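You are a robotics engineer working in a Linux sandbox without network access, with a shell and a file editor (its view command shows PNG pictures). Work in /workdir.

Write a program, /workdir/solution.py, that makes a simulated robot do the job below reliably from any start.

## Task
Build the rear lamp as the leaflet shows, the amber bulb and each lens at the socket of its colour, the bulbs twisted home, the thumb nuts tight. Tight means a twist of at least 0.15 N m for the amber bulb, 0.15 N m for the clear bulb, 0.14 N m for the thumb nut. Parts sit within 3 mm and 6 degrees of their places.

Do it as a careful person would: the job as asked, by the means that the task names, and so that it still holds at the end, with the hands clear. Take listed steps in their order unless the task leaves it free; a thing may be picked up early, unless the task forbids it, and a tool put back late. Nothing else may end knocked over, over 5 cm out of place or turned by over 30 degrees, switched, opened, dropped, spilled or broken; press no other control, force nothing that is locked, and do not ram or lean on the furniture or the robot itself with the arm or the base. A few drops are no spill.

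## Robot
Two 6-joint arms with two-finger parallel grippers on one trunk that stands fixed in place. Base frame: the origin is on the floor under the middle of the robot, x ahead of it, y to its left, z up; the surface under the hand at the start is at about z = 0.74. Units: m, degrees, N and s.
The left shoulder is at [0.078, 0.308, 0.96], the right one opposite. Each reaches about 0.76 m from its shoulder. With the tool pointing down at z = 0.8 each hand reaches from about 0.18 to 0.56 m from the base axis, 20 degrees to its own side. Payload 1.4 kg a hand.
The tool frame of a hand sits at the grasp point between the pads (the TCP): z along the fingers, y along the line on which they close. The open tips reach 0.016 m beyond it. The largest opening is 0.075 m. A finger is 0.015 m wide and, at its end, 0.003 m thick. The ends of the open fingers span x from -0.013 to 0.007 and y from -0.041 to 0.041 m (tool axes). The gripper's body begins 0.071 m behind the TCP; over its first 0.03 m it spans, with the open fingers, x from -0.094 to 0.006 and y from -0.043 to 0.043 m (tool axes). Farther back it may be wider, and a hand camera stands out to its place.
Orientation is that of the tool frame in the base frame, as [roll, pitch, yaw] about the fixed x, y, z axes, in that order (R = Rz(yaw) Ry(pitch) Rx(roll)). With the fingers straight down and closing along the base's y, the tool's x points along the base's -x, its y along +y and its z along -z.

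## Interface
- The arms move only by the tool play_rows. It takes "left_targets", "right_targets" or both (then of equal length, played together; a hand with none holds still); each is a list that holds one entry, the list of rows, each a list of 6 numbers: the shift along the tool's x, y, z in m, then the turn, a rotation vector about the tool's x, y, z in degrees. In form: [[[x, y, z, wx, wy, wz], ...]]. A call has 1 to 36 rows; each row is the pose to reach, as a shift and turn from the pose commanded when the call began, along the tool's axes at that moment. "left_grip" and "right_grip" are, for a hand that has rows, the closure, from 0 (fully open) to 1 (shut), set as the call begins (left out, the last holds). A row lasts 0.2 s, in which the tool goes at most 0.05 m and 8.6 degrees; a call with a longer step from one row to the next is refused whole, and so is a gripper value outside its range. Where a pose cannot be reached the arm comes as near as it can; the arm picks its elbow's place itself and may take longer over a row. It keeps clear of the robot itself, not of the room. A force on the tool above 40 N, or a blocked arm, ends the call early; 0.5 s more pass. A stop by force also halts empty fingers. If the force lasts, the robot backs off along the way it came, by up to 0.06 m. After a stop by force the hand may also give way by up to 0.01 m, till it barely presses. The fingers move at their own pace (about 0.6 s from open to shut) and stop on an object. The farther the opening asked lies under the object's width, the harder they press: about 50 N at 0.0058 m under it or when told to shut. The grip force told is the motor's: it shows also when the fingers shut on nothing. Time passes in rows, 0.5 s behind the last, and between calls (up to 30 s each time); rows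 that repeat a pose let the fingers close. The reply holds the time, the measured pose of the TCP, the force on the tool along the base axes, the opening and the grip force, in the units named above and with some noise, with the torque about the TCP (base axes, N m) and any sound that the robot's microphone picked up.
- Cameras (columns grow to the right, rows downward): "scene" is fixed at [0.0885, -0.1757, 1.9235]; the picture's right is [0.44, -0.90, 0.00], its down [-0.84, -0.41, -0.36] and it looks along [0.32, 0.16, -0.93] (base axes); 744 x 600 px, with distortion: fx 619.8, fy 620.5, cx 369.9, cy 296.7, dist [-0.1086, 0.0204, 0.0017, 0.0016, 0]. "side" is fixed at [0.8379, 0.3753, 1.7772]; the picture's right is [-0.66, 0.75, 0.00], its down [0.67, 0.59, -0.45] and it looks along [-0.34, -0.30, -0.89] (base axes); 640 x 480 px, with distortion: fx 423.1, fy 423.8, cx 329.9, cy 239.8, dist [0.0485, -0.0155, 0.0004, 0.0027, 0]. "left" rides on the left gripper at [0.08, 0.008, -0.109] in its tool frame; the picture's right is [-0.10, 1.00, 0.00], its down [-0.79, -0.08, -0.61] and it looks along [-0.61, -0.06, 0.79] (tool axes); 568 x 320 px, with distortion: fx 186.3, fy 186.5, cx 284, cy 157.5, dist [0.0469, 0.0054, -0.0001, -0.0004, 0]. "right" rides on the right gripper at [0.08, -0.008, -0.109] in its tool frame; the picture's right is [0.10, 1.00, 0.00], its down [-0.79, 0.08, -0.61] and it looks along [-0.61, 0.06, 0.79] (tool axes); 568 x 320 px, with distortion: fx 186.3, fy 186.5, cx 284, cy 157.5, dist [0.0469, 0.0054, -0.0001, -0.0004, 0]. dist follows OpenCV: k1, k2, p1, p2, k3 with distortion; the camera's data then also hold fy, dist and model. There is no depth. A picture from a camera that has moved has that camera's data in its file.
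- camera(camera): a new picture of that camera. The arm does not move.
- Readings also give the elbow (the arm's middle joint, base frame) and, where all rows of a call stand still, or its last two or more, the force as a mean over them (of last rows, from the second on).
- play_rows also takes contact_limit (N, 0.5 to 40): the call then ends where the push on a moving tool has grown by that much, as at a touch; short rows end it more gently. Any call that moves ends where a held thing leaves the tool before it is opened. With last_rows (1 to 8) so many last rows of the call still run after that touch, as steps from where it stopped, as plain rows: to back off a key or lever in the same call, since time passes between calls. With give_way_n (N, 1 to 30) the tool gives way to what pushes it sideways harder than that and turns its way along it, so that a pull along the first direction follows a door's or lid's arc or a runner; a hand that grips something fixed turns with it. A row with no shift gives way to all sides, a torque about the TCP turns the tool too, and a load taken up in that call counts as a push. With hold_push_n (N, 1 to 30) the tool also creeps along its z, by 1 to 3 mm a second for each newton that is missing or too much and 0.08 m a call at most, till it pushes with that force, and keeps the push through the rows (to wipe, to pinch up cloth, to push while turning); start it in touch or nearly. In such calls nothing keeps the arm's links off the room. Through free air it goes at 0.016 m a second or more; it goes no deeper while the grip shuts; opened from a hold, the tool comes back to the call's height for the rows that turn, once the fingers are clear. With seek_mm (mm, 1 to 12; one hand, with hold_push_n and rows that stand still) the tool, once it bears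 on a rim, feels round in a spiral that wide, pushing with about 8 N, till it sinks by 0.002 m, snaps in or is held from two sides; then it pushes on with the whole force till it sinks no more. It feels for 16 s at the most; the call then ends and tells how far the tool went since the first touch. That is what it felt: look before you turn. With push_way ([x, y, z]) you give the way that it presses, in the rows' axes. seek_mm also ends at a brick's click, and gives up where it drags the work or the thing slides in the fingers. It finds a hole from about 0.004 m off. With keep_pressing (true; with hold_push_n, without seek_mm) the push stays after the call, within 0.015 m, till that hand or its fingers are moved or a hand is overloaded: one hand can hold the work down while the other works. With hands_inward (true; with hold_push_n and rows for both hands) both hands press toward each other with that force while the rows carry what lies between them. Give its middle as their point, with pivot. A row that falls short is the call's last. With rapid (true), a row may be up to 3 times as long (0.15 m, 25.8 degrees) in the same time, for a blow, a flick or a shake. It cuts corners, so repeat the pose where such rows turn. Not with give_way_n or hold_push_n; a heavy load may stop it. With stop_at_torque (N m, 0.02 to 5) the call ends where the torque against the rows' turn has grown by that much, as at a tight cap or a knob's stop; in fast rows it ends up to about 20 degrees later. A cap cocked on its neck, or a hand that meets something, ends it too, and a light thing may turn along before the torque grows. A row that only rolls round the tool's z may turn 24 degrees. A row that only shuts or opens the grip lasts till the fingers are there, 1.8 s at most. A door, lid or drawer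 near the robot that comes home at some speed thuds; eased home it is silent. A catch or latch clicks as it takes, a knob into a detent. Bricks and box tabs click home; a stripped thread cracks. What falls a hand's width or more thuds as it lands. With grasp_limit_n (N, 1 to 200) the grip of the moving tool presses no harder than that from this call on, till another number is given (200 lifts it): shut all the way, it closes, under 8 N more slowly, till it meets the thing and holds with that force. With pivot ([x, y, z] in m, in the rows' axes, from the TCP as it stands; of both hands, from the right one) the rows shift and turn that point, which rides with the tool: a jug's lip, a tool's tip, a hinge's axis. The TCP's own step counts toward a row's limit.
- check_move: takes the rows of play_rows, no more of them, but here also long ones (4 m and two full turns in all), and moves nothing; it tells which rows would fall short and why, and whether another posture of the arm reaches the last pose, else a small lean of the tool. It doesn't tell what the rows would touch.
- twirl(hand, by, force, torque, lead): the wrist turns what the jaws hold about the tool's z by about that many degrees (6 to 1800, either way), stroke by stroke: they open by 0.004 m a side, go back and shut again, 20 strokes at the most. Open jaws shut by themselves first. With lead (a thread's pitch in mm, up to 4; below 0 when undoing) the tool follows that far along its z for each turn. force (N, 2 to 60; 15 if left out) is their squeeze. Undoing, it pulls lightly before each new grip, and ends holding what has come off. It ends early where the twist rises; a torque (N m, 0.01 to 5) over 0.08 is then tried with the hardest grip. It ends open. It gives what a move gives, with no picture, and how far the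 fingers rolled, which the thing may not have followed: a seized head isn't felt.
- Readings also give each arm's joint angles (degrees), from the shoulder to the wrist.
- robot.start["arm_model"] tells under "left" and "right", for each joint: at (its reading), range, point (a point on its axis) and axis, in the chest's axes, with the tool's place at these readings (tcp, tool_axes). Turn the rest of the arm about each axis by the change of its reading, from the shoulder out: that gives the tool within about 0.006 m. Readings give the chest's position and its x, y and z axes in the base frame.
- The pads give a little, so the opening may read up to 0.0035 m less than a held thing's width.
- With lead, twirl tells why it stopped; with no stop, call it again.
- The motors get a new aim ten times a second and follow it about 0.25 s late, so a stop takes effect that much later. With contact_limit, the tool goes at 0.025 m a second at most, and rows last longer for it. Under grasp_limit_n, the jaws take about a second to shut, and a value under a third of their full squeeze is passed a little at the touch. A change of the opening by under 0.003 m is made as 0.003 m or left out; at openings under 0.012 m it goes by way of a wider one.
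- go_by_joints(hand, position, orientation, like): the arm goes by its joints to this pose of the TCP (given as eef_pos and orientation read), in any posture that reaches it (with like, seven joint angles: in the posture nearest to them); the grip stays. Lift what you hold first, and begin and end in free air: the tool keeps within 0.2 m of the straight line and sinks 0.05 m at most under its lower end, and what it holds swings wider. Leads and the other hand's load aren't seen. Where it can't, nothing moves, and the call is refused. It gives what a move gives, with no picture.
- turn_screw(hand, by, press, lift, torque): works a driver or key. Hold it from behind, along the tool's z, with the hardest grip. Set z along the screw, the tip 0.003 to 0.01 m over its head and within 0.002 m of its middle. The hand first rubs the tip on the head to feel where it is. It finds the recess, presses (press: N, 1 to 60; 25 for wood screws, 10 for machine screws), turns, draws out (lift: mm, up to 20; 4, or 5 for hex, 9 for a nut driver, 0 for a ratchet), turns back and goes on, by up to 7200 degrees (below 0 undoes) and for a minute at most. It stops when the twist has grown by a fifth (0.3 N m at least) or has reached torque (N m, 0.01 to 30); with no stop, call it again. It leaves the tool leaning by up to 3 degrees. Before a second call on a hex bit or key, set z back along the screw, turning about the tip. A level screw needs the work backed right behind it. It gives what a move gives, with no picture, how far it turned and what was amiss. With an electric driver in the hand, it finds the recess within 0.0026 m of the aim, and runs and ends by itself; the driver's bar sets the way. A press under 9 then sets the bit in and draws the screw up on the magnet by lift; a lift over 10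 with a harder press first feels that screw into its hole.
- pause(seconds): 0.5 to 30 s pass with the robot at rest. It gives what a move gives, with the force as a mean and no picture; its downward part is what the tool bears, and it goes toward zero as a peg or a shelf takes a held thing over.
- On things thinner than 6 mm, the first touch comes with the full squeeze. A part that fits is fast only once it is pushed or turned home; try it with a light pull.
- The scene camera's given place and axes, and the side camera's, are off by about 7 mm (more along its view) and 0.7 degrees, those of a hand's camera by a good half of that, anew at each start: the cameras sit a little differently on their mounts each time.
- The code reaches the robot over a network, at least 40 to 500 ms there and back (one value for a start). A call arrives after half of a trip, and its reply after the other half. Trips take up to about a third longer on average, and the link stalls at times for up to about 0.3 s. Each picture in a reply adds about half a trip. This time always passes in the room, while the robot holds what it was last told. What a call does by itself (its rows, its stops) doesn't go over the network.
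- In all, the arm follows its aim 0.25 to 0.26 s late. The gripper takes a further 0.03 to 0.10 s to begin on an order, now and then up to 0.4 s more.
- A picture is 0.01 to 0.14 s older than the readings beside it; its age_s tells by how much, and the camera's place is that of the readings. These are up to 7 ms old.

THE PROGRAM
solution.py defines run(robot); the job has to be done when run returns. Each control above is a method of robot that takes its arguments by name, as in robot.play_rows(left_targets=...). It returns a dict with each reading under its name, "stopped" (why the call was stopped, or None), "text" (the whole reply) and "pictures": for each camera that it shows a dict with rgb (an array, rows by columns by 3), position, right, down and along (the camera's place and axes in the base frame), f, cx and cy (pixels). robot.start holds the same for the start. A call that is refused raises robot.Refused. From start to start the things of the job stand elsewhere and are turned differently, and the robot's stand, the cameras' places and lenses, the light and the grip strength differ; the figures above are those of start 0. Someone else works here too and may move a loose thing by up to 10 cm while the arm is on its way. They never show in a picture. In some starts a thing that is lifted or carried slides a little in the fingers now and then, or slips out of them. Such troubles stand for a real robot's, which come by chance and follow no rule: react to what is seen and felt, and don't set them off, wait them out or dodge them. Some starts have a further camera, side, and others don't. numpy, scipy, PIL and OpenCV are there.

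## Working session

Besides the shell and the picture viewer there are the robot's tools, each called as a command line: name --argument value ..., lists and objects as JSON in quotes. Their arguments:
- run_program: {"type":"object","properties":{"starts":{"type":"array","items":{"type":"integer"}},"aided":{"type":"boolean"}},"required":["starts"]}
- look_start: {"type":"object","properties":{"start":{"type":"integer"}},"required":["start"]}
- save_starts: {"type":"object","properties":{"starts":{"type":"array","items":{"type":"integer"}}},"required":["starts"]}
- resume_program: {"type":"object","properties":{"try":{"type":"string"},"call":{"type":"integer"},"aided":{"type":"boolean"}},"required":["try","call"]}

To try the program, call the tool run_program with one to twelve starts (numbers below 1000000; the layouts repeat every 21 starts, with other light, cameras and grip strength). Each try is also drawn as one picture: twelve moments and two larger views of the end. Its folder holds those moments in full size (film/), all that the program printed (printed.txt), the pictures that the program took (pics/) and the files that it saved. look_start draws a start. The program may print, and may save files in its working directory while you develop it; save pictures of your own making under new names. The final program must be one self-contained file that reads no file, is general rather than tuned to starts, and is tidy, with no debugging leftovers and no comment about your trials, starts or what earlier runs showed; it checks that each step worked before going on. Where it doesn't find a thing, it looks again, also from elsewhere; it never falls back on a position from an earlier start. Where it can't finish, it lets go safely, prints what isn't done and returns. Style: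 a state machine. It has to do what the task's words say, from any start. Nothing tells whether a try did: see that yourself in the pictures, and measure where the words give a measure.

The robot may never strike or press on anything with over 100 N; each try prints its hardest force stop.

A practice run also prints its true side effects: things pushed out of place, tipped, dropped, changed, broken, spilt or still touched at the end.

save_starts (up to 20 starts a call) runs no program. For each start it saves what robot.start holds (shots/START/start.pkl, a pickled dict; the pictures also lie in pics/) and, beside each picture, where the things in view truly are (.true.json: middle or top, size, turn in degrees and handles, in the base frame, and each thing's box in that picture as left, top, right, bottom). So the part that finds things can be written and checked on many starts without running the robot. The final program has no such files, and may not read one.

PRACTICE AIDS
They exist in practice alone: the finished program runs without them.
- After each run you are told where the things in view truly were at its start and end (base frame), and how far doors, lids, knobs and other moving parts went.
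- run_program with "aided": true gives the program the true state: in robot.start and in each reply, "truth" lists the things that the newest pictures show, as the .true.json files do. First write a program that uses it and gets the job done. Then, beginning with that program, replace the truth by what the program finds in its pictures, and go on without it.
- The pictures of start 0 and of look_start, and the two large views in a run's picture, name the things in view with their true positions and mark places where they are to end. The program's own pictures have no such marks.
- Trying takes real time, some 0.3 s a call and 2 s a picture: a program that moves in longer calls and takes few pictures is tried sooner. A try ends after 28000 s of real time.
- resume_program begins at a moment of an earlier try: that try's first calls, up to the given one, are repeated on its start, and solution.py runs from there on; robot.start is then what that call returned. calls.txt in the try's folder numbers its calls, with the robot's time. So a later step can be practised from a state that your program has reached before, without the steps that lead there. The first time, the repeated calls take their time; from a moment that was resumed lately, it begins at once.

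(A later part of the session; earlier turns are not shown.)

```bash
cd /workdir && cat src/p7_hands.py
```

```text
# ---------------------------------------------------------------- what the hands do

PARKED_SWING = rad(90)
PADS = np.array([0, 0, 10 * MM])
SWING = np.sin(np.arange(1, 16) * np.pi / 5)
CROSS = np.vstack([np.outer(SWING, axis) for axis in np.eye(3)[:2]])
TIGHT, SNUG, RUBBING = 0.27, 0.19, 0.08


class Hands:
    """The skills. One arm at a time is out over the bench; the other waits at the side."""

    def __init__(self, world):
        self.world, self.arm = world, None

    def park(self, arm=None):
        arm, self.arm = arm or self.arm, None
        if arm:
            way = Planner(self.world, arm.held).route(arm, np.r_[arm.q[0], FOLDED[1:]])
            arm.travel(way + [np.r_[SIDE[arm.hand] * PARKED_SWING, FOLDED[1:]]], 0.22)

    def go(self, arm, T, opening=None):
        goal = arm.reading_for(T)
        if np.isnan(goal).any():
            raise Trouble(f"the {arm.hand} arm cannot reach that far")
        if arm is not self.arm:
            self.park()
            self.arm = arm
            arm.travel([np.r_[np.clip(goal[0], -rad(45), rad(45)), FOLDED[1:]]], 0.22)
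        if opening is not None and abs(arm.width - opening) > 2 * MM:
            arm.open(opening)
        arm.travel(Planner(self.world, arm.held).route(arm, goal), 0.12 if arm.held else 0.2)

    def rise(self, height=0.05):
        arm = self.arm
        if np.isnan(arm.reading_for(shift(z=height) @ arm.T)).any():
            arm.travel([arm.q + RAISE * height / 0.08], 0.06)
        else:
            arm.glide(shift(z=height) @ arm.T, free=False)

    def view(self, point, distance, turn=0.0, arms=None):
        """Brings a camera, with open fingers, to where it sees a point well."""
        self.go(*Planner(self.world).viewpoint(point, distance, turn, arms), OPENING)

    def expect(self, item):
        """Looks at a thing that has to be in view, and gives the picture."""
        item.loosen(spread(0.4, 0.02, 0.02, 0.15))
        view = self.world.look(self.arm, item)
        if not self.world.identify(self.arm, view, item):
            item.status = Status.SPOTTED
            raise Trouble(f"the {item.name} is not where it was")
        return view

    def see_held(self, view):
        """Fits the held part to a picture, where it was gripped or, if it has slid in the fingers, near there."""
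        arm, part = self.arm, self.arm.held
        carry = lever(part.T[:3, 3] - apply(arm.T, PADS)) @ part.axes()
        slide = carry @ np.diag(np.r_[np.array([3, 0.3, 3]) * MM, rad([1, 4, 1]) * part.swivel] ** 2) @ carry.T
        part.loosen(slide / 40)
        self.world.observe(arm, view, part, [Stance(part.T, slide, 0.15)], sure=0.6)

    def still_holds(self):
        """Squeezes again; a part that is gone is taken to lie below."""
        arm = self.arm
        part, arm.held = arm.held, None
        arm.shut(part.force)
        if arm.width > arm.held_width / 2:
            arm.held = part
        else:
            part.put(part.resting(part.T[:3, :3], *part.middle()[:2]), spread(8, 1, 1, 3))
            part.status = Status.SPOTTED
        return arm.held is not None

    # Carrying

    def pick_up(self, part, way):
        """Tells whether the part is held; it is left alone if it turns out to lie otherwise than planned for."""
        arm = way.arm

        def tool(height=0.0):
            return shift(z=height) @ part.T @ way.spin @ way.grip.tool

        planned = tool()
        self.go(arm, tool(0.05), way.opening)
        for height in (0.022, 0.0):
            self.expect(part)
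            change = gap(planned, tool())
            if norm(change[:3]) > 8 * MM or norm(change[3:]) > rad(10):
                self.rise(0.03)
                return False
            arm.glide(tool(height), 0.04, free=height > 0)
        part.status = Status.SPOTTED
        arm.settle(tool(), 2 * MM, 2.5 * MM)
        if gap(tool(), arm.T)[2] > 6 * MM:
            raise Trouble(f"the fingers did not get down to the {part.name}")
        arm.shut(part.force)
        if not part.widths[0] < arm.width < part.widths[1]:
            raise Trouble(f"the grip on the {part.name} is {arm.width / MM:.0f} mm wide")
        local = inv(arm.T) @ part.T @ way.spin
        local[1, 3] -= apply(local, way.grip.tool[:3, 3])[1]
        carry = lever(arm.T[:3, :3] @ (local[:3, 3] - PADS))
        part.put(arm.T @ local, carry @ part.in_hand @ carry.T, arm)
        part.status, part.nudges, part.misses, part.pressed = Status.KNOWN, 0, 0, False
        arm.held, arm.held_width = part, arm.width
        self.rise()
        self.see_held(self.world.picture(arm))
        return True

    def end_spin(self, goal, lenient=True):
        """The spin in which the held part can best be brought to a pose; unless lenient, only with ease."""
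        arm, part = self.arm, self.arm.held
        planner = Planner(self.world, part, lenient=lenient)
        cost, i = planner.cheapest(arm, goal @ part.spins @ inv(part.local), part.release)
        return part.spins[i] if cost < (np.inf if lenient else 4) else None

    def let_go(self, T, cov, parent=None):
        part = self.arm.held
        part.put(T, cov, parent)
        self.arm.open(part.release)
        self.rise()

    def set_down(self, goal):
        arm, part, spin = self.arm, self.arm.held, self.end_spin(goal)
        if spin is None:
            raise Trouble(f"there is no way to put the {part.name} down")
        self.go(arm, shift(z=0.04) @ goal @ spin @ inv(part.local))
        self.see_held(self.world.look(arm))
        arm.glide(shift(z=-2 * MM) @ goal @ spin @ inv(part.local), 0.04, free=False)
        part.status = Status.SPOTTED
        self.let_go(shift(*gap(goal @ spin, part.T)[:2]) @ goal, spread(2.5, 0.3, 0.3, 3))
        self.world.identify(arm, self.world.look(arm, part), part)

    def put_aside(self):
        """Puts the held part down: a plate on its rest, any other at a free spot clear of the housing."""
        part, housing = self.arm.held, self.world.housing
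        if isinstance(part, Plate):
            goals = [self.world.rests[part].T @ shift(0, y * MM, part.raised) for y in (0, 20, -20)]
        else:
            around = apply(housing.T, box((-200, 200), (-90, 90), (0, 0)))
            spots = Planner(self.world, part).free_spots(part, [around])
            spots.sort(key=lambda spot: spot[0] + 5 * norm(spot[1] - part.middle()[:2]))
            goals = [T for _, (x, y) in spots for T in part.set_downs(x, y)]
        options = (T for lenient in (False, True) for T in goals if self.end_spin(T, lenient) is not None)
        self.set_down(next(options, goals[0]))

    def slide(self, T, offsets):
        """Slides the tool through those offsets from a pose that it can reach."""
        path = self.arm.reading_for(np.array([shift(*offset) for offset in offsets]) @ T)
        self.arm.follow([self.arm.q] + [q for q in path if not np.isnan(q).any()], free=False)

    def stir(self, T, radius):
        """Slides the tool from a pose out to a circle, round it, and back."""
        a = np.linspace(0, 3 * np.pi, 16)[1:]
        r = radius * np.minimum(np.minimum(a, 3 * np.pi - a) / (np.pi / 2), 1)
        self.slide(T, zip(r * np.cos(a), r * np.sin(a)))

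    def fit(self, offsets):
        """Lowers the held part into its seat, and lets go. The offsets to try are steps along and across the way
        in which its place is least sure."""
        arm, part, housing = self.arm, self.arm.held, self.world.housing
        spin = self.end_spin(part.at_release(housing))
        if spin is None:
            raise Trouble(f"there is no way to bring the {part.name} to its seat")

        def tool(height):
            return shift(*beyond) @ part.over_seat(housing, height) @ spin @ inv(part.local)

        beyond = np.zeros(3)
        self.go(arm, tool(part.hover + 0.035))
        self.see_held(self.expect(housing))
        enter = self.hook_in if isinstance(part, Reflector) else self.feel_in
        for step in offsets:
            arm.glide(tool(part.hover), 0.04)
            view = self.world.look(arm, housing)
            self.world.observe(arm, view, housing)
            self.see_held(view)
            housing.loosen(spread(0.7, 0.02, 0.02, 0.3))
            beyond = np.r_[self.world.unsure_ways(part, housing) @ step, 0]
            beyond *= part.catch * (1 + 0.8 * ramp(sight_slope(arm, arm.T), -0.6, -0.3))
            if enter(part, tool):
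                if part.aim < part.mouth - 10 * MM:
                    arm.glide(shift(z=tool(part.aim)[2, 3] - arm.T[2, 3]) @ arm.T, 0.03, free=False)
                part.status, part.turned = Status.SEATED, 0.0
                return self.let_go(part.over_seat(housing, part.seat), part.in_seat, housing)
            self.rise(part.hover - part.mouth)
        raise Trouble(f"the {part.name} does not go in")

    def feel_in(self, part, tool):
        """Sinks the hovering part a little past the mouth of its seat, and stirs it there while it is caught.
        A nut sinks too little on its stud to feel that, so it is always stirred, and then looked at."""
        arm, is_nut = self.arm, isinstance(part, Nut)
        arm.settle(tool(part.hover), 0.9 * MM)
        for probe in map(tool, part.probes):
            arm.sink(probe[2, 3])
            # An arm that bears on something creeps outward.
            centre = shift(*outward(arm, probe) * -1.5 * MM + UP * MM) @ probe
            for radius in (3 * MM, 5 * MM):
                if is_nut or gap(probe, arm.T)[2] > 3.5 * MM:
                    self.stir(centre, radius)
            if is_nut:
                self.see_held(self.world.look(arm))
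                miss = gap(part.over_seat(self.world.housing, part.aim), part.T)
                part.misses += 1
                return norm(miss[:2]) < (1.3 + 0.2 * min(part.misses, 5)) * MM and 0 < miss[2] < 8 * MM
            if gap(probe, arm.T)[2] > 4 * MM:
                return False
        return True

    def hook_in(self, part, tool):
        """A reflector fits its socket closely: it is set down tilted and a little short, slid outward until
        the low edge of its hole meets the socket, and then set straight."""
        arm, mouth = self.arm, (tool(part.mouth) @ part.local)[:3, 3]
        out = outward(arm, tool(part.mouth))

        def tilted(tilt, beyond, over):
            turn = pose(rot(np.cross(out, UP) * rad(tilt)), mouth + (out * beyond + UP * over) * MM)
            return turn @ pose(p=-mouth) @ tool(part.mouth)

        tilt = next((t for t in (9, 6, 3) if posture_cost(arm, tilted(t, 0, 0), 0) < np.inf), 0)
        arm.glide(tilted(tilt, -3, 7), 0.03)
        arm.settle(tilted(tilt, -3, 7), 1.2 * MM)
        path = [(-3, over) for over in (5, 2, -1, -3)] + [(-3 + 8 * t, -4 - 2 * t) for t in np.linspace(0, 1, 7)]
        arm.follow([arm.reading_for(tilted(tilt, *point)) for point in path], free=False)
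        if part.T[2, 3] > mouth[2] - 1.5 * MM:
            return False
        arm.glide(tilted(0, 0, -10), 0.025, free=False)
        return part.T[2, 3] < mouth[2] - 4 * MM

    def rub_in(self, part, hanging):
        """Presses a part that may hang as given into its seat. Tells whether it was down at all its points."""
        points = sorted(part.presses, key=lambda point: -apply(hanging, point)[2])
        return all([self.press(part, point, apply(hanging, point) - apply(part.T, point)) for point in points[:1]]
                   + [self.press(part, point, np.zeros(3)) for point in points[1:]])

    def press(self, part, point, off):
        """Sets the shut fingertips on a point that is off as given, and rubs it to and fro across its place,
        where it can drop in. Tells whether it is down."""
        poses = np.array([pinch_above(apply(part.T, point), pitch, yaw)
                          for pitch in (0, 15, 30) for yaw in rad(np.arange(0, 360, 15))])
        planner = Planner(self.world, part, lenient=True)
        ways = [(*planner.cheapest(arm, shift(z=2 * MM) @ poses, 0), arm) for arm in self.world.arms]
        cost, i, arm = min(ways, key=lambda way: way[0] + (way[2] is not self.arm))
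        if cost == np.inf:
            return True
        self.go(arm, shift(*off + UP * 0.035) @ poses[i], 0)
        self.world.look(arm)
        arm.glide(shift(*off[:2], -2 * MM) @ poses[i], 0.03, free=False)
        way = heading(-off if norm(off[:2]) > 3 * MM else self.world.housing.T[:3, 1])
        centre = shift(*outward(arm, poses[i]) * -3 * MM) @ poses[i]
        height = gap(poses[i], arm.T)[2]
        for turn in rad([0, 45, 90]):
            if height > 2 * MM or turn == 0 and isinstance(part, Plate):
                self.slide(centre, part.rub * CROSS @ rot_z(way + turn).T + UP * (height - 5.5 * MM))
                arm.glide(shift(z=-2 * MM) @ centre, 0.03, free=False)
                height = gap(poses[i], arm.T)[2]
        self.rise()
        return height < 3.5 * MM

    # Turning

    def turn_home(self, part, arm, pitch, first, last):
        """Turns a bulb or a nut clockwise, stroke by stroke, until it is tight."""
        housing = self.world.housing

        def tool(yaw):
            return pose(p=part.over_seat(housing, 0)[:3, 3]) @ part.turn_grip(pitch, yaw)

        def swing(start, end, free):
            count = int(np.ceil(abs(end - start) / rad(7.5)))
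            arm.follow([arm.reading_for(tool(yaw)) for yaw in np.linspace(start, end, count + 1)[1:]], free)

        first = min(first, (first + last) / 2 + rad(part.most_turn) / 4)
        self.go(arm, shift(z=0.05) @ tool(first), part.turn_opening)
        self.expect(housing)
        arm.glide(tool(first), 0.04)
        for stroke in itertools.takewhile(lambda _: part.turned <= part.most_turn, itertools.count()):
            if stroke % 3 == 0:
                self.expect(housing)
            yaw, torque, snug = first - rad(7), 0.0, 0
            swing(first, yaw, True)
            idle = arm.moment[2]
            arm.shut(50)
            if not part.widths[0] < arm.width < part.widths[1]:
                self.world.doubt(part, arm.width < part.widths[0])
                raise Trouble(f"the grip on the seated {part.name} is {arm.width / MM:.0f} mm wide")
            while yaw > last and torque < TIGHT and snug < 4:
                step = 4 if torque > RUBBING else np.clip(part.easy_turn - part.turned, 14, 75)
                step = min(rad(step), yaw - last + 1e-6)
                swing(yaw, yaw - step, False)
                yaw, part.turned, torque = yaw - step, part.turned + deg(step), arm.moment[2] - idle
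                snug = snug + 1 if torque > SNUG else 0
            arm.open(part.turn_opening)
            housing.loosen(spread(1, 0.02, 0.02, 0.4 if torque < RUBBING else 3))
            if torque >= TIGHT or snug >= 4:
                self.world.tick_off(part)
                return self.rise()
            swing(yaw, first, True)
        self.world.doubt(part, True)
        raise Trouble(f"the {part.name} does not get tight")

    # Hauling

    def draw_near(self, plate):
        """Hooks the shut fingertips into a hole of a plate that lies too far to be gripped, and draws it nearer."""
        planner = Planner(self.world, plate, lenient=True)

        def tool(arm, x, pitch):
            hole = plate.T @ shift(x, 0, -5 * MM)
            return pinch_above(hole[:3, 3] - outward(arm, hole) * 8 * MM, pitch, heading(outward(arm, hole)))

        ways = list(itertools.product(self.world.arms, SOCKETS, range(0, 61, 3)))
        costs = [planner.cheapest(way[0], tool(*way)[None], 0)[0] for way in ways]
        if min(costs) == np.inf:
            raise Trouble(f"the {plate.name} lies out of reach")
        arm, *_ = way = ways[np.argmin(costs)]
        self.go(arm, shift(z=0.04) @ tool(*way), 0)
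        self.expect(plate)
        plate.status, back = Status.SPOTTED, plate.T[:3, 1] * -np.sign(plate.T[:3, 1] @ outward(arm, plate.T))
        arm.glide(tool(*way), 0.04, free=False)
        for distance in (45 * MM, 35 * MM):
            arm.glide(shift(*back * distance) @ tool(*way), 0.03, free=False)
        plate.put(shift(*back * 20 * MM) @ plate.T, spread(10, 0.3, 0.2, 6))
        self.rise()
        self.view(plate.middle(), 0.14, arms=[arm])
        self.expect(plate)
        self.world.rests[plate].lay_under(plate)

    def pull(self, stud, pull):
        """Pinches a stud and draws the housing along the bench by it."""
        world, housing = self.world, self.world.housing
        planner = Planner(world, housing)
        height = 44 * MM if world.bezel.parent is housing else 36 * MM
        steps = [shift(*pull * t) for t in np.linspace(0, 1, 5)]

        def tool(pitch, yaw):
            return pinch_above(apply(housing.T, (stud, 0, height)), pitch, yaw)

        options = []
        for arm, pitch, turn in itertools.product(world.arms, range(0, 56, 5), rad([0, -30, 30])):
            yaw = heading(apply(housing.T, (stud, 0, 0)) + np.r_[pull / 2, 0] - ARM_BASE[arm.hand]) + turn
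            poses = np.array(steps) @ tool(pitch, yaw)
            cost = planner.strain(arm, poses).max() + (pitch / 35) ** 2 + abs(turn)
            options.append((cost + max(planner.crowding(T, 0.02) for T in poses) if cost < 9 else np.inf, arm, pitch, yaw))
        cost, arm, pitch, yaw = min(options, key=lambda option: option[0])
        if cost == np.inf:
            raise Trouble("no hand can pull the housing")
        before = housing.T
        self.go(arm, shift(z=0.05) @ tool(pitch, yaw), 36 * MM)
        self.expect(housing)
        if norm(gap(before, housing.T)[:2]) > 0.01:
            return
        arm.glide(tool(pitch, yaw), 0.04, free=False)
        arm.shut(20)
        if not 2 * MM < arm.width < 22 * MM:
            raise Trouble("the fingers missed the stud")
        start, held = tool(pitch, yaw), arm.T
        housing.status = Status.SPOTTED
        try:
            arm.glide(steps[-1] @ start, 0.05, free=False)
            short = pull - gap(held, arm.T)[:2]
            if 6 * MM < norm(short) < 0.03:
                arm.glide(shift(*short) @ steps[-1] @ start, 0.04, free=False)
        finally:
            housing.put(on_bench(*trailed(place_of(housing.T), stud, gap(held, arm.T)[:2])), spread(6, 0.3, 0.1, 4))
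        arm.open(30 * MM)
        self.rise()
```

```bash
cd /workdir && cat src/p8_job.py src/p4b_survey.py
```

```text
# ---------------------------------------------------------------- the job as a state machine

State = enum.Enum("State", "START CALIBRATE SURVEY INSPECT CHOOSE HAUL FETCH FIT CHECK TURN RECOVER FINISH GIVE_UP END")


class Job:
    """Each state is the method of its name, and returns the next state."""
    MOST_SETBACKS, MOST_PULLS = 24, 9

    def __init__(self, robot):
        self.world = w = World(robot)
        self.hands = Hands(w)
        self.steps = [w.reflectors, w.bulbs, [w.seal], w.lenses, [w.bezel], w.nuts]
        self.parts = [part for step in self.steps for part in step]
        self.item, self.calibrated, self.housing_placed = None, False, False
        self.setbacks, self.pulls, self.fits_left = 0, 0, 0

    def run(self):
        state = State.START
        while state is not State.END:
            state = self.step(state)

    def step(self, state):
        try:
            return getattr(self, state.name.lower())()
        except (Trouble, self.world.arms[0].robot.Refused) as trouble:
            print(f"{state.name.lower()}: {trouble}")
            self.setbacks += 1
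            return State.RECOVER if self.setbacks <= self.MOST_SETBACKS else State.GIVE_UP

    def start(self):
        for arm in self.world.arms:
            self.hands.park(arm)
            if not any(self.world.learn_mount(arm) for _ in range(2)):
                print(f"the {arm.hand} camera's mount is taken as given")
        return State.CALIBRATE

    def calibrate(self):
        """Both hands look at the long parts from several sides, which tells how their joints are off."""
        w, hands = self.world, self.hands
        hands.park()
        long = [w.housing, w.seal, w.bezel]
        for camera in w.cameras:
            if any(item.status == Status.LOST for item in long):
                w.survey(camera)
        for arm in w.arms:
            seen = sorted((t for t in long if t.status > Status.LOST), key=lambda t: norm(t.middle() - ARM_BASE[arm.hand]))
            hits = 0
            for item in sorted(seen[:2], key=lambda t: t is w.bezel):
                for distance, turn in ((0.16, 0), (0.12, rad(40) * SIDE[arm.hand] * (-1) ** hits)):
                    hands.view(item.middle(), distance, turn, [arm])
                    hits += w.observe(arm, w.picture(arm), item)
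            if hits < 2:
                for item in long:
                    item.status = Status.LOST
                raise Trouble(f"the {arm.hand} camera did not find the long parts")
        w.rests = {plate: Rest(w.belief, plate) for plate in (w.seal, w.bezel) if plate.status > Status.LOST}
        self.calibrated = True
        hands.park()
        w.survey(w.cameras[0])
        return State.SURVEY

    def survey(self):
        """Looks for what is lost: with the fixed cameras, then with the hands from all over the bench."""
        w, hands = self.world, self.hands

        def missing():
            return any(item.status == Status.LOST for item in [w.housing] + self.parts)

        for camera in w.cameras:
            if missing():
                hands.park()
                w.survey(camera)
        front, right, left = w.edges
        for y, x in itertools.product(np.linspace(left - 0.15, right + 0.15, 4), (front + 0.1, front + 0.3)):
            if missing():
                hands.view(np.array([x, y, BENCH]), 0.2)
                w.look(hands.arm)
                w.survey(hands.arm)
        if missing():
            w.false_hits.clear()
        return State.CHOOSE

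    def inspect(self):
        """Takes a close look at a thing whose place is known only roughly, and at others like it nearby."""
        w, hands, item = self.world, self.hands, self.item
        for turn in np.roll(rad([0, 50, -50]), self.setbacks):
            hands.view(item.middle(), 0.06 + item.shape.radius / 2, turn)
            view = w.look(hands.arm)
            for other in [item] + [t for t in w.small_parts if t is not item]:
                if other is item or (other.status == Status.SPOTTED and view.shows(other.cloud()).all()
                                     and norm(other.middle() - view.T[:3, 3]) < 0.24):
                    w.identify(hands.arm, view, other)
            if item.status >= Status.KNOWN and (item is not w.housing or item.sockets):
                return State.CHOOSE
        if item in w.small_parts:
            w.false_hits.append((item.name, item.cloud()))
        item.status = Status.LOST
        return State.SURVEY

    def choose(self):
        """Picks the first thing that is still to do, in the leaflet's order."""
        w = self.world
        if not self.calibrated:
            return State.CALIBRATE
        unsure = [item for item in [w.housing] + self.parts if item.status == Status.SPOTTED]
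        if unsure:
            hand = (self.hands.arm or w.arms[0]).T[:3, 3]
            self.item = min(unsure, key=lambda item: (item is not w.housing, norm(item.middle() - hand)))
            return State.INSPECT
        step = next((step for step in self.steps if any(part.status < Status.DONE for part in step)), None)
        if step is None:
            return State.FINISH
        self.item = max((part for part in step if part.status < Status.DONE), key=lambda part: part.status)
        if Status.LOST in (w.housing.status, self.item.status):
            self.setbacks += 3
            return State.SURVEY if self.setbacks <= self.MOST_SETBACKS else State.GIVE_UP
        if self.item.status == Status.SEATED and not self.item.most_turn:
            return State.CHECK
        if not self.housing_placed:
            return State.HAUL
        return State.TURN if self.item.status == Status.SEATED else State.FETCH

    def haul(self):
        """Makes one step of bringing the long parts within easy reach: draws a plate nearer, clears a small part
        away, or pulls at a stud."""
        haul = Haul(self.world)
        for plate, holds in haul.plates:
            if not holds and plate.moves < 2:
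                plate.moves += 1
                self.hands.draw_near(plate)
                return State.CHOOSE
        way, blockers = haul.plan()
        if not way or self.pulls >= self.MOST_PULLS:
            self.housing_placed = True
            return State.CHOOSE
        swept = [at_places(HOUSING.cloud * 1.15, passed).reshape(-1, 3) for _, _, passed in way]
        if not blockers:
            self.pulls += 1
            self.hands.pull(*way[0][:2])
        elif not any(self.move_away(part, swept) for part in blockers):
            raise Trouble("the way of the housing cannot be cleared")
        return State.CHOOSE

    def move_away(self, part, keep_out=(), goal=None, onward=HOPELESS, lenient=False):
        way = Planner(self.world, part, lenient=lenient).relay(part, goal, keep_out, onward)
        if way and self.hands.pick_up(part, way):
            part.moves += 1
            self.hands.set_down(way.goal)
        return way is not None

    def fetch(self):
        """Picks up the handiest part of this step, or first puts it where it is handier. One that has strayed onto
        the housing goes first."""
        w = self.world
        loose = [part for step in self.steps if self.item in step for part in step if part.status == Status.KNOWN]
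        astray = [part for part in loose if w.housing.is_under(part)]
        tasks = [(part, x, part.at_release(w.housing, x)) for part in astray or loose for x in w.seats(part)]
        for lenient in (False, True):
            best, limit = None, HOPELESS
            for part, x, goal in tasks:
                way = Planner(w, part, lenient=lenient).transfer(part, goal, limit)
                if way:
                    best, limit = (part, x, way), way.cost
            if best:
                self.item, self.item.seat_x, way = best
                onward = way.cost - 4 - 3 * self.item.moves
                if onward > 3 and self.move_away(self.item, (), way.goal, onward, lenient):
                    return State.CHOOSE
                self.fits_left = 2 * self.hands.pick_up(self.item, way)
                return State.FIT if self.fits_left else State.CHOOSE
            if (any(self.move_away(part, (), goal, lenient=lenient) for part, _, goal in tasks)
                    or not lenient and any(self.clear_for(*task) for task in tasks)):
                return State.CHOOSE
        self.housing_placed, self.item.status, self.setbacks = False, Status.SPOTTED, self.setbacks + 3
        raise Trouble(f"there is no way to bring the {self.item.name} to its seat")

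    def clear_for(self, part, _, goal):
        """Moves a small part away that keeps the hand from this one, or from its seat."""
        w = self.world
        others = [t for t in w.small_parts if t is not part and t.status == Status.KNOWN]
        planner = Planner(w, part, *others)
        way = planner.transfer(part, goal) or planner.relay(part, goal)
        if way is None:
            return False
        hand = apply(part.T @ way.spin @ way.grip.tool, gripper_cloud(round(part.opening / MM)))
        keep_out = [hand[hand[:, 2] < BENCH + 0.07], part.cloud(), apply(way.goal, part.shape.cloud * 2)]
        floor = Floor(keep_out)
        near = sorted(others, key=lambda t: floor.room(t.cloud()).min())
        return any(self.move_away(t, keep_out) for t in near if floor.room(t.cloud()).min() < 0.02)

    def fit(self):
        self.fits_left -= 1
        self.hands.fit([(0, 0), (-1, 0), (1, 0)] if self.fits_left else [(0, 0), (0, 1), (0, -1), (-2, 0), (2, 0)])
        self.fits_left = 0
        return State.CHOOSE

    def check(self):
        """Looks whether a part that was let go sits in its seat; a plate, or a part that hangs, is rubbed in."""
        w, hands, part = self.world, self.hands, self.item
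        for turn in rad([0, 40, -40]):
            hands.view(part.middle(), 0.06 + part.shape.radius / 3, turn, hands.arm and [hands.arm])
            w.housing.loosen(spread(0.5, 0.02, 0.02, 0.2))
            view = w.look(hands.arm, w.housing)
            w.identify(hands.arm, view, w.housing)
            seated = w.sight(hands.arm, view, part)
            astray = w.sight(hands.arm, view, part, Stance(part.T, spread(3, 8, 6, 2), 0))
            sits = seated.good(max(0.55, astray.fit - 0.2 if part.pressed else astray.fit - 0.15))
            sits = sits and part.distance_to(seated.T) < SEAT_TOLERANCE
            hangs = astray.good(max(0.65, seated.fit)) and SEAT_TOLERANCE < part.distance_to(astray.T) < 0.035
            if sits and (part.pressed or not isinstance(part, Plate)):
                w.take_in(hands.arm, view, part, seated)
                w.tick_off(part)
                return State.CHOOSE
            if part.may_be_rubbed() and (sits or hangs):
                part.nudges += 1
                part.pressed = hands.rub_in(part, astray.T if hangs else part.T)
                w.housing.loosen(spread(2, 0.02, 0.02, 1))
                return State.CHECK
        w.doubt(part)
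        raise Trouble(f"the {part.name} is not seated")

    def turn(self):
        w, part = self.world, self.item
        stroke = Planner(w, part).stroke(part, pose(p=part.over_seat(w.housing, 0)[:3, 3]))
        if stroke is None:
            self.housing_placed = False
            raise Trouble(f"no hand can turn the {part.name}")
        self.hands.turn_home(part, *stroke)
        return State.CHOOSE

    def recover(self):
        """Frees the hand and lifts it. What it held is put down, or is looked for where it fell."""
        w, hands, arm = self.world, self.hands, self.hands.arm
        if arm:
            w.mishaps.append((arm, arm.T))
            if w.housing.status == Status.KNOWN and norm(arm.T[:3, 3] - w.housing.middle()) < 0.18:
                w.housing.status = Status.SPOTTED
            if not (arm.held and hands.still_holds()):
                self.fits_left = 0
                arm.open(min(arm.width + 14 * MM, OPENING))
            if arm.T[2, 3] < BENCH + 0.13:
                hands.rise()
            if arm.held:
                hands.see_held(w.look(arm))
                if self.fits_left > 0:
                    return State.FIT
                hands.put_aside()
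        w.housing.loosen(spread(2, 0.02, 0.02, 1))
        return State.CHOOSE

    def finish(self):
        self.hands.park()
        print("The lamp is built.")
        return State.END

    def give_up(self):
        arm = self.hands.arm
        for action in (self.recover, lambda: arm and arm.open(OPENING), self.hands.park):
            try:
                action()
            except (Trouble, self.world.arms[0].robot.Refused) as trouble:
                print(f"give up: {trouble}")
        print("Not done:", ", ".join(part.name for part in self.parts if part.status < Status.DONE))
        return State.END


def run(robot):
    Job(robot).run()
# ---------------------------------------------------------------- finding things on the bench

class Overview:
    """Tells the stuffs in a picture by their colour against the bench, and finds things by their plan."""
    NEAR, REACHED, FAR, WIDE = 0.15, 0.83, 0.95, 0.8

    def __init__(self, view):
        self.view = view
        light, red, blue = view.against_bench
        grey = ramp(blue, 0.015, 0.05) * ramp(np.abs(red), 0.25, 0.12)
        self.stuffs = {
            "bench": ramp(np.abs(light), 0.35, 0.25) * ramp(np.hypot(red, blue), 0.08, 0.05),
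            "black": ramp(light, -0.4, -0.65) * grey,
            "blue": ramp(red, -0.3, -0.6) * ramp(blue, 0.25, 0.45),
            "grey": grey * ramp(light, -0.7, -0.45),
            "clear": grey * ramp(light, -0.3, -0.12),
            "wood": ramp(red, 0.08, 0.15) * ramp(red, 0.45, 0.35) * ramp(blue, -0.15, -0.25),
            "amber": ramp(red, 0.33, 0.42) * ramp(blue, -0.45, -0.65),
            "red": ramp(red, 0.5, 0.8) * ramp(blue, -0.6, -0.3),
            "chrome": np.maximum(ramp(light, -0.25, -0.45), grey * ramp(light, 0, -0.2))
                      * ramp(blue, -0.3, -0.15) * ramp(np.abs(red), 0.35, 0.2)}
        self.stuffs["other"] = 1 - self.stuffs["bench"]
        self.free = 1 - view.blind

    def grid(self, step, height):
        x, y = np.meshgrid(np.arange(self.NEAR, self.FAR, step), np.arange(-self.WIDE, self.WIDE, step), indexing="ij")
        return np.dstack([x, y, np.full_like(x, BENCH + height)])

    def sample(self, stuff, P):
        u = self.view.project(P).astype(np.float32)
        return cv2.remap(self.stuffs[stuff] * self.free, u[..., 0], u[..., 1], cv2.INTER_LINEAR)

    def mean(self, stuff, P, places):
        """The share of a stuff at the points P of a thing, for each of its places x, y, yaw."""
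        u = self.view.project(at_places(P, places)).astype(np.float32)
        return cv2.remap(self.stuffs[stuff], u[..., 0], u[..., 1], cv2.INTER_LINEAR).mean(1)

    def bench_edges(self):
        """The x of the bench's front, and the y of its right and its left end."""
        P = self.grid(2 * MM, 0)
        xs, ys, bench = P[:, 0, 0], P[0, :, 1], self.sample("bench", P)
        front = xs[np.argmax(cv2.blur(bench[:, np.abs(ys) < 0.45], (1, 3)).mean(1) > 0.4)]
        inside = ys[bench[(xs > front) & (xs < front + 0.4)].mean(0) > 0.4]
        return front, inside[0], inside[-1]

    def cover(self, P, margin=1, inside=True):
        """Rules out the part of the picture that the points span, or all but that part."""
        hull = cv2.convexHull(np.round(self.view.project(P)).astype(np.int32))
        mask = cv2.polylines(cv2.fillConvexPoly(np.zeros_like(self.free), hull, 1), [hull], True, 1, 2 * margin + 1)
        self.free = self.free * (mask != inside)

    def find(self, stuff, shape, poses, height, allowed=None):
        """The best score for the section of a shape at a height, in one of the poses about the origin, and its pose."""
        long = shape.radius > 0.08
        step = 4 * MM if long else 2 * MM
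        P = self.grid(step, height)
        plan, n = self.sample(stuff, P), int((shape.radius + 0.02) / step)
        x, y = np.mgrid[-n:n + 1, -n:n + 1] * step
        barred = P[..., 0] > self.REACHED if allowed is None else ~allowed(P)
        found = []
        for T in poses:
            local = apply(inv(T), np.dstack([x, y, np.full_like(x, BENCH + height)]))
            d = shape.distance(local)
            within, around = d < -0.5 * MM, (d > 3 * MM) & (d < 10 * MM)
            ends = np.abs(local[..., 0]) > shape.half[0] - shape.corner / 2 if long else x > 0
            kernel = within / within.sum() - sum(side / side.sum() for side in (around & ends, around & ~ends)) / 2
            score = np.where(barred, -1, cv2.filter2D(plan, -1, kernel, borderType=cv2.BORDER_REPLICATE))
            i = np.unravel_index(score.argmax(), score.shape)
            found.append((score[i], shift(*P[i][:2]) @ T))
        return max(found, key=lambda option: option[0])
```

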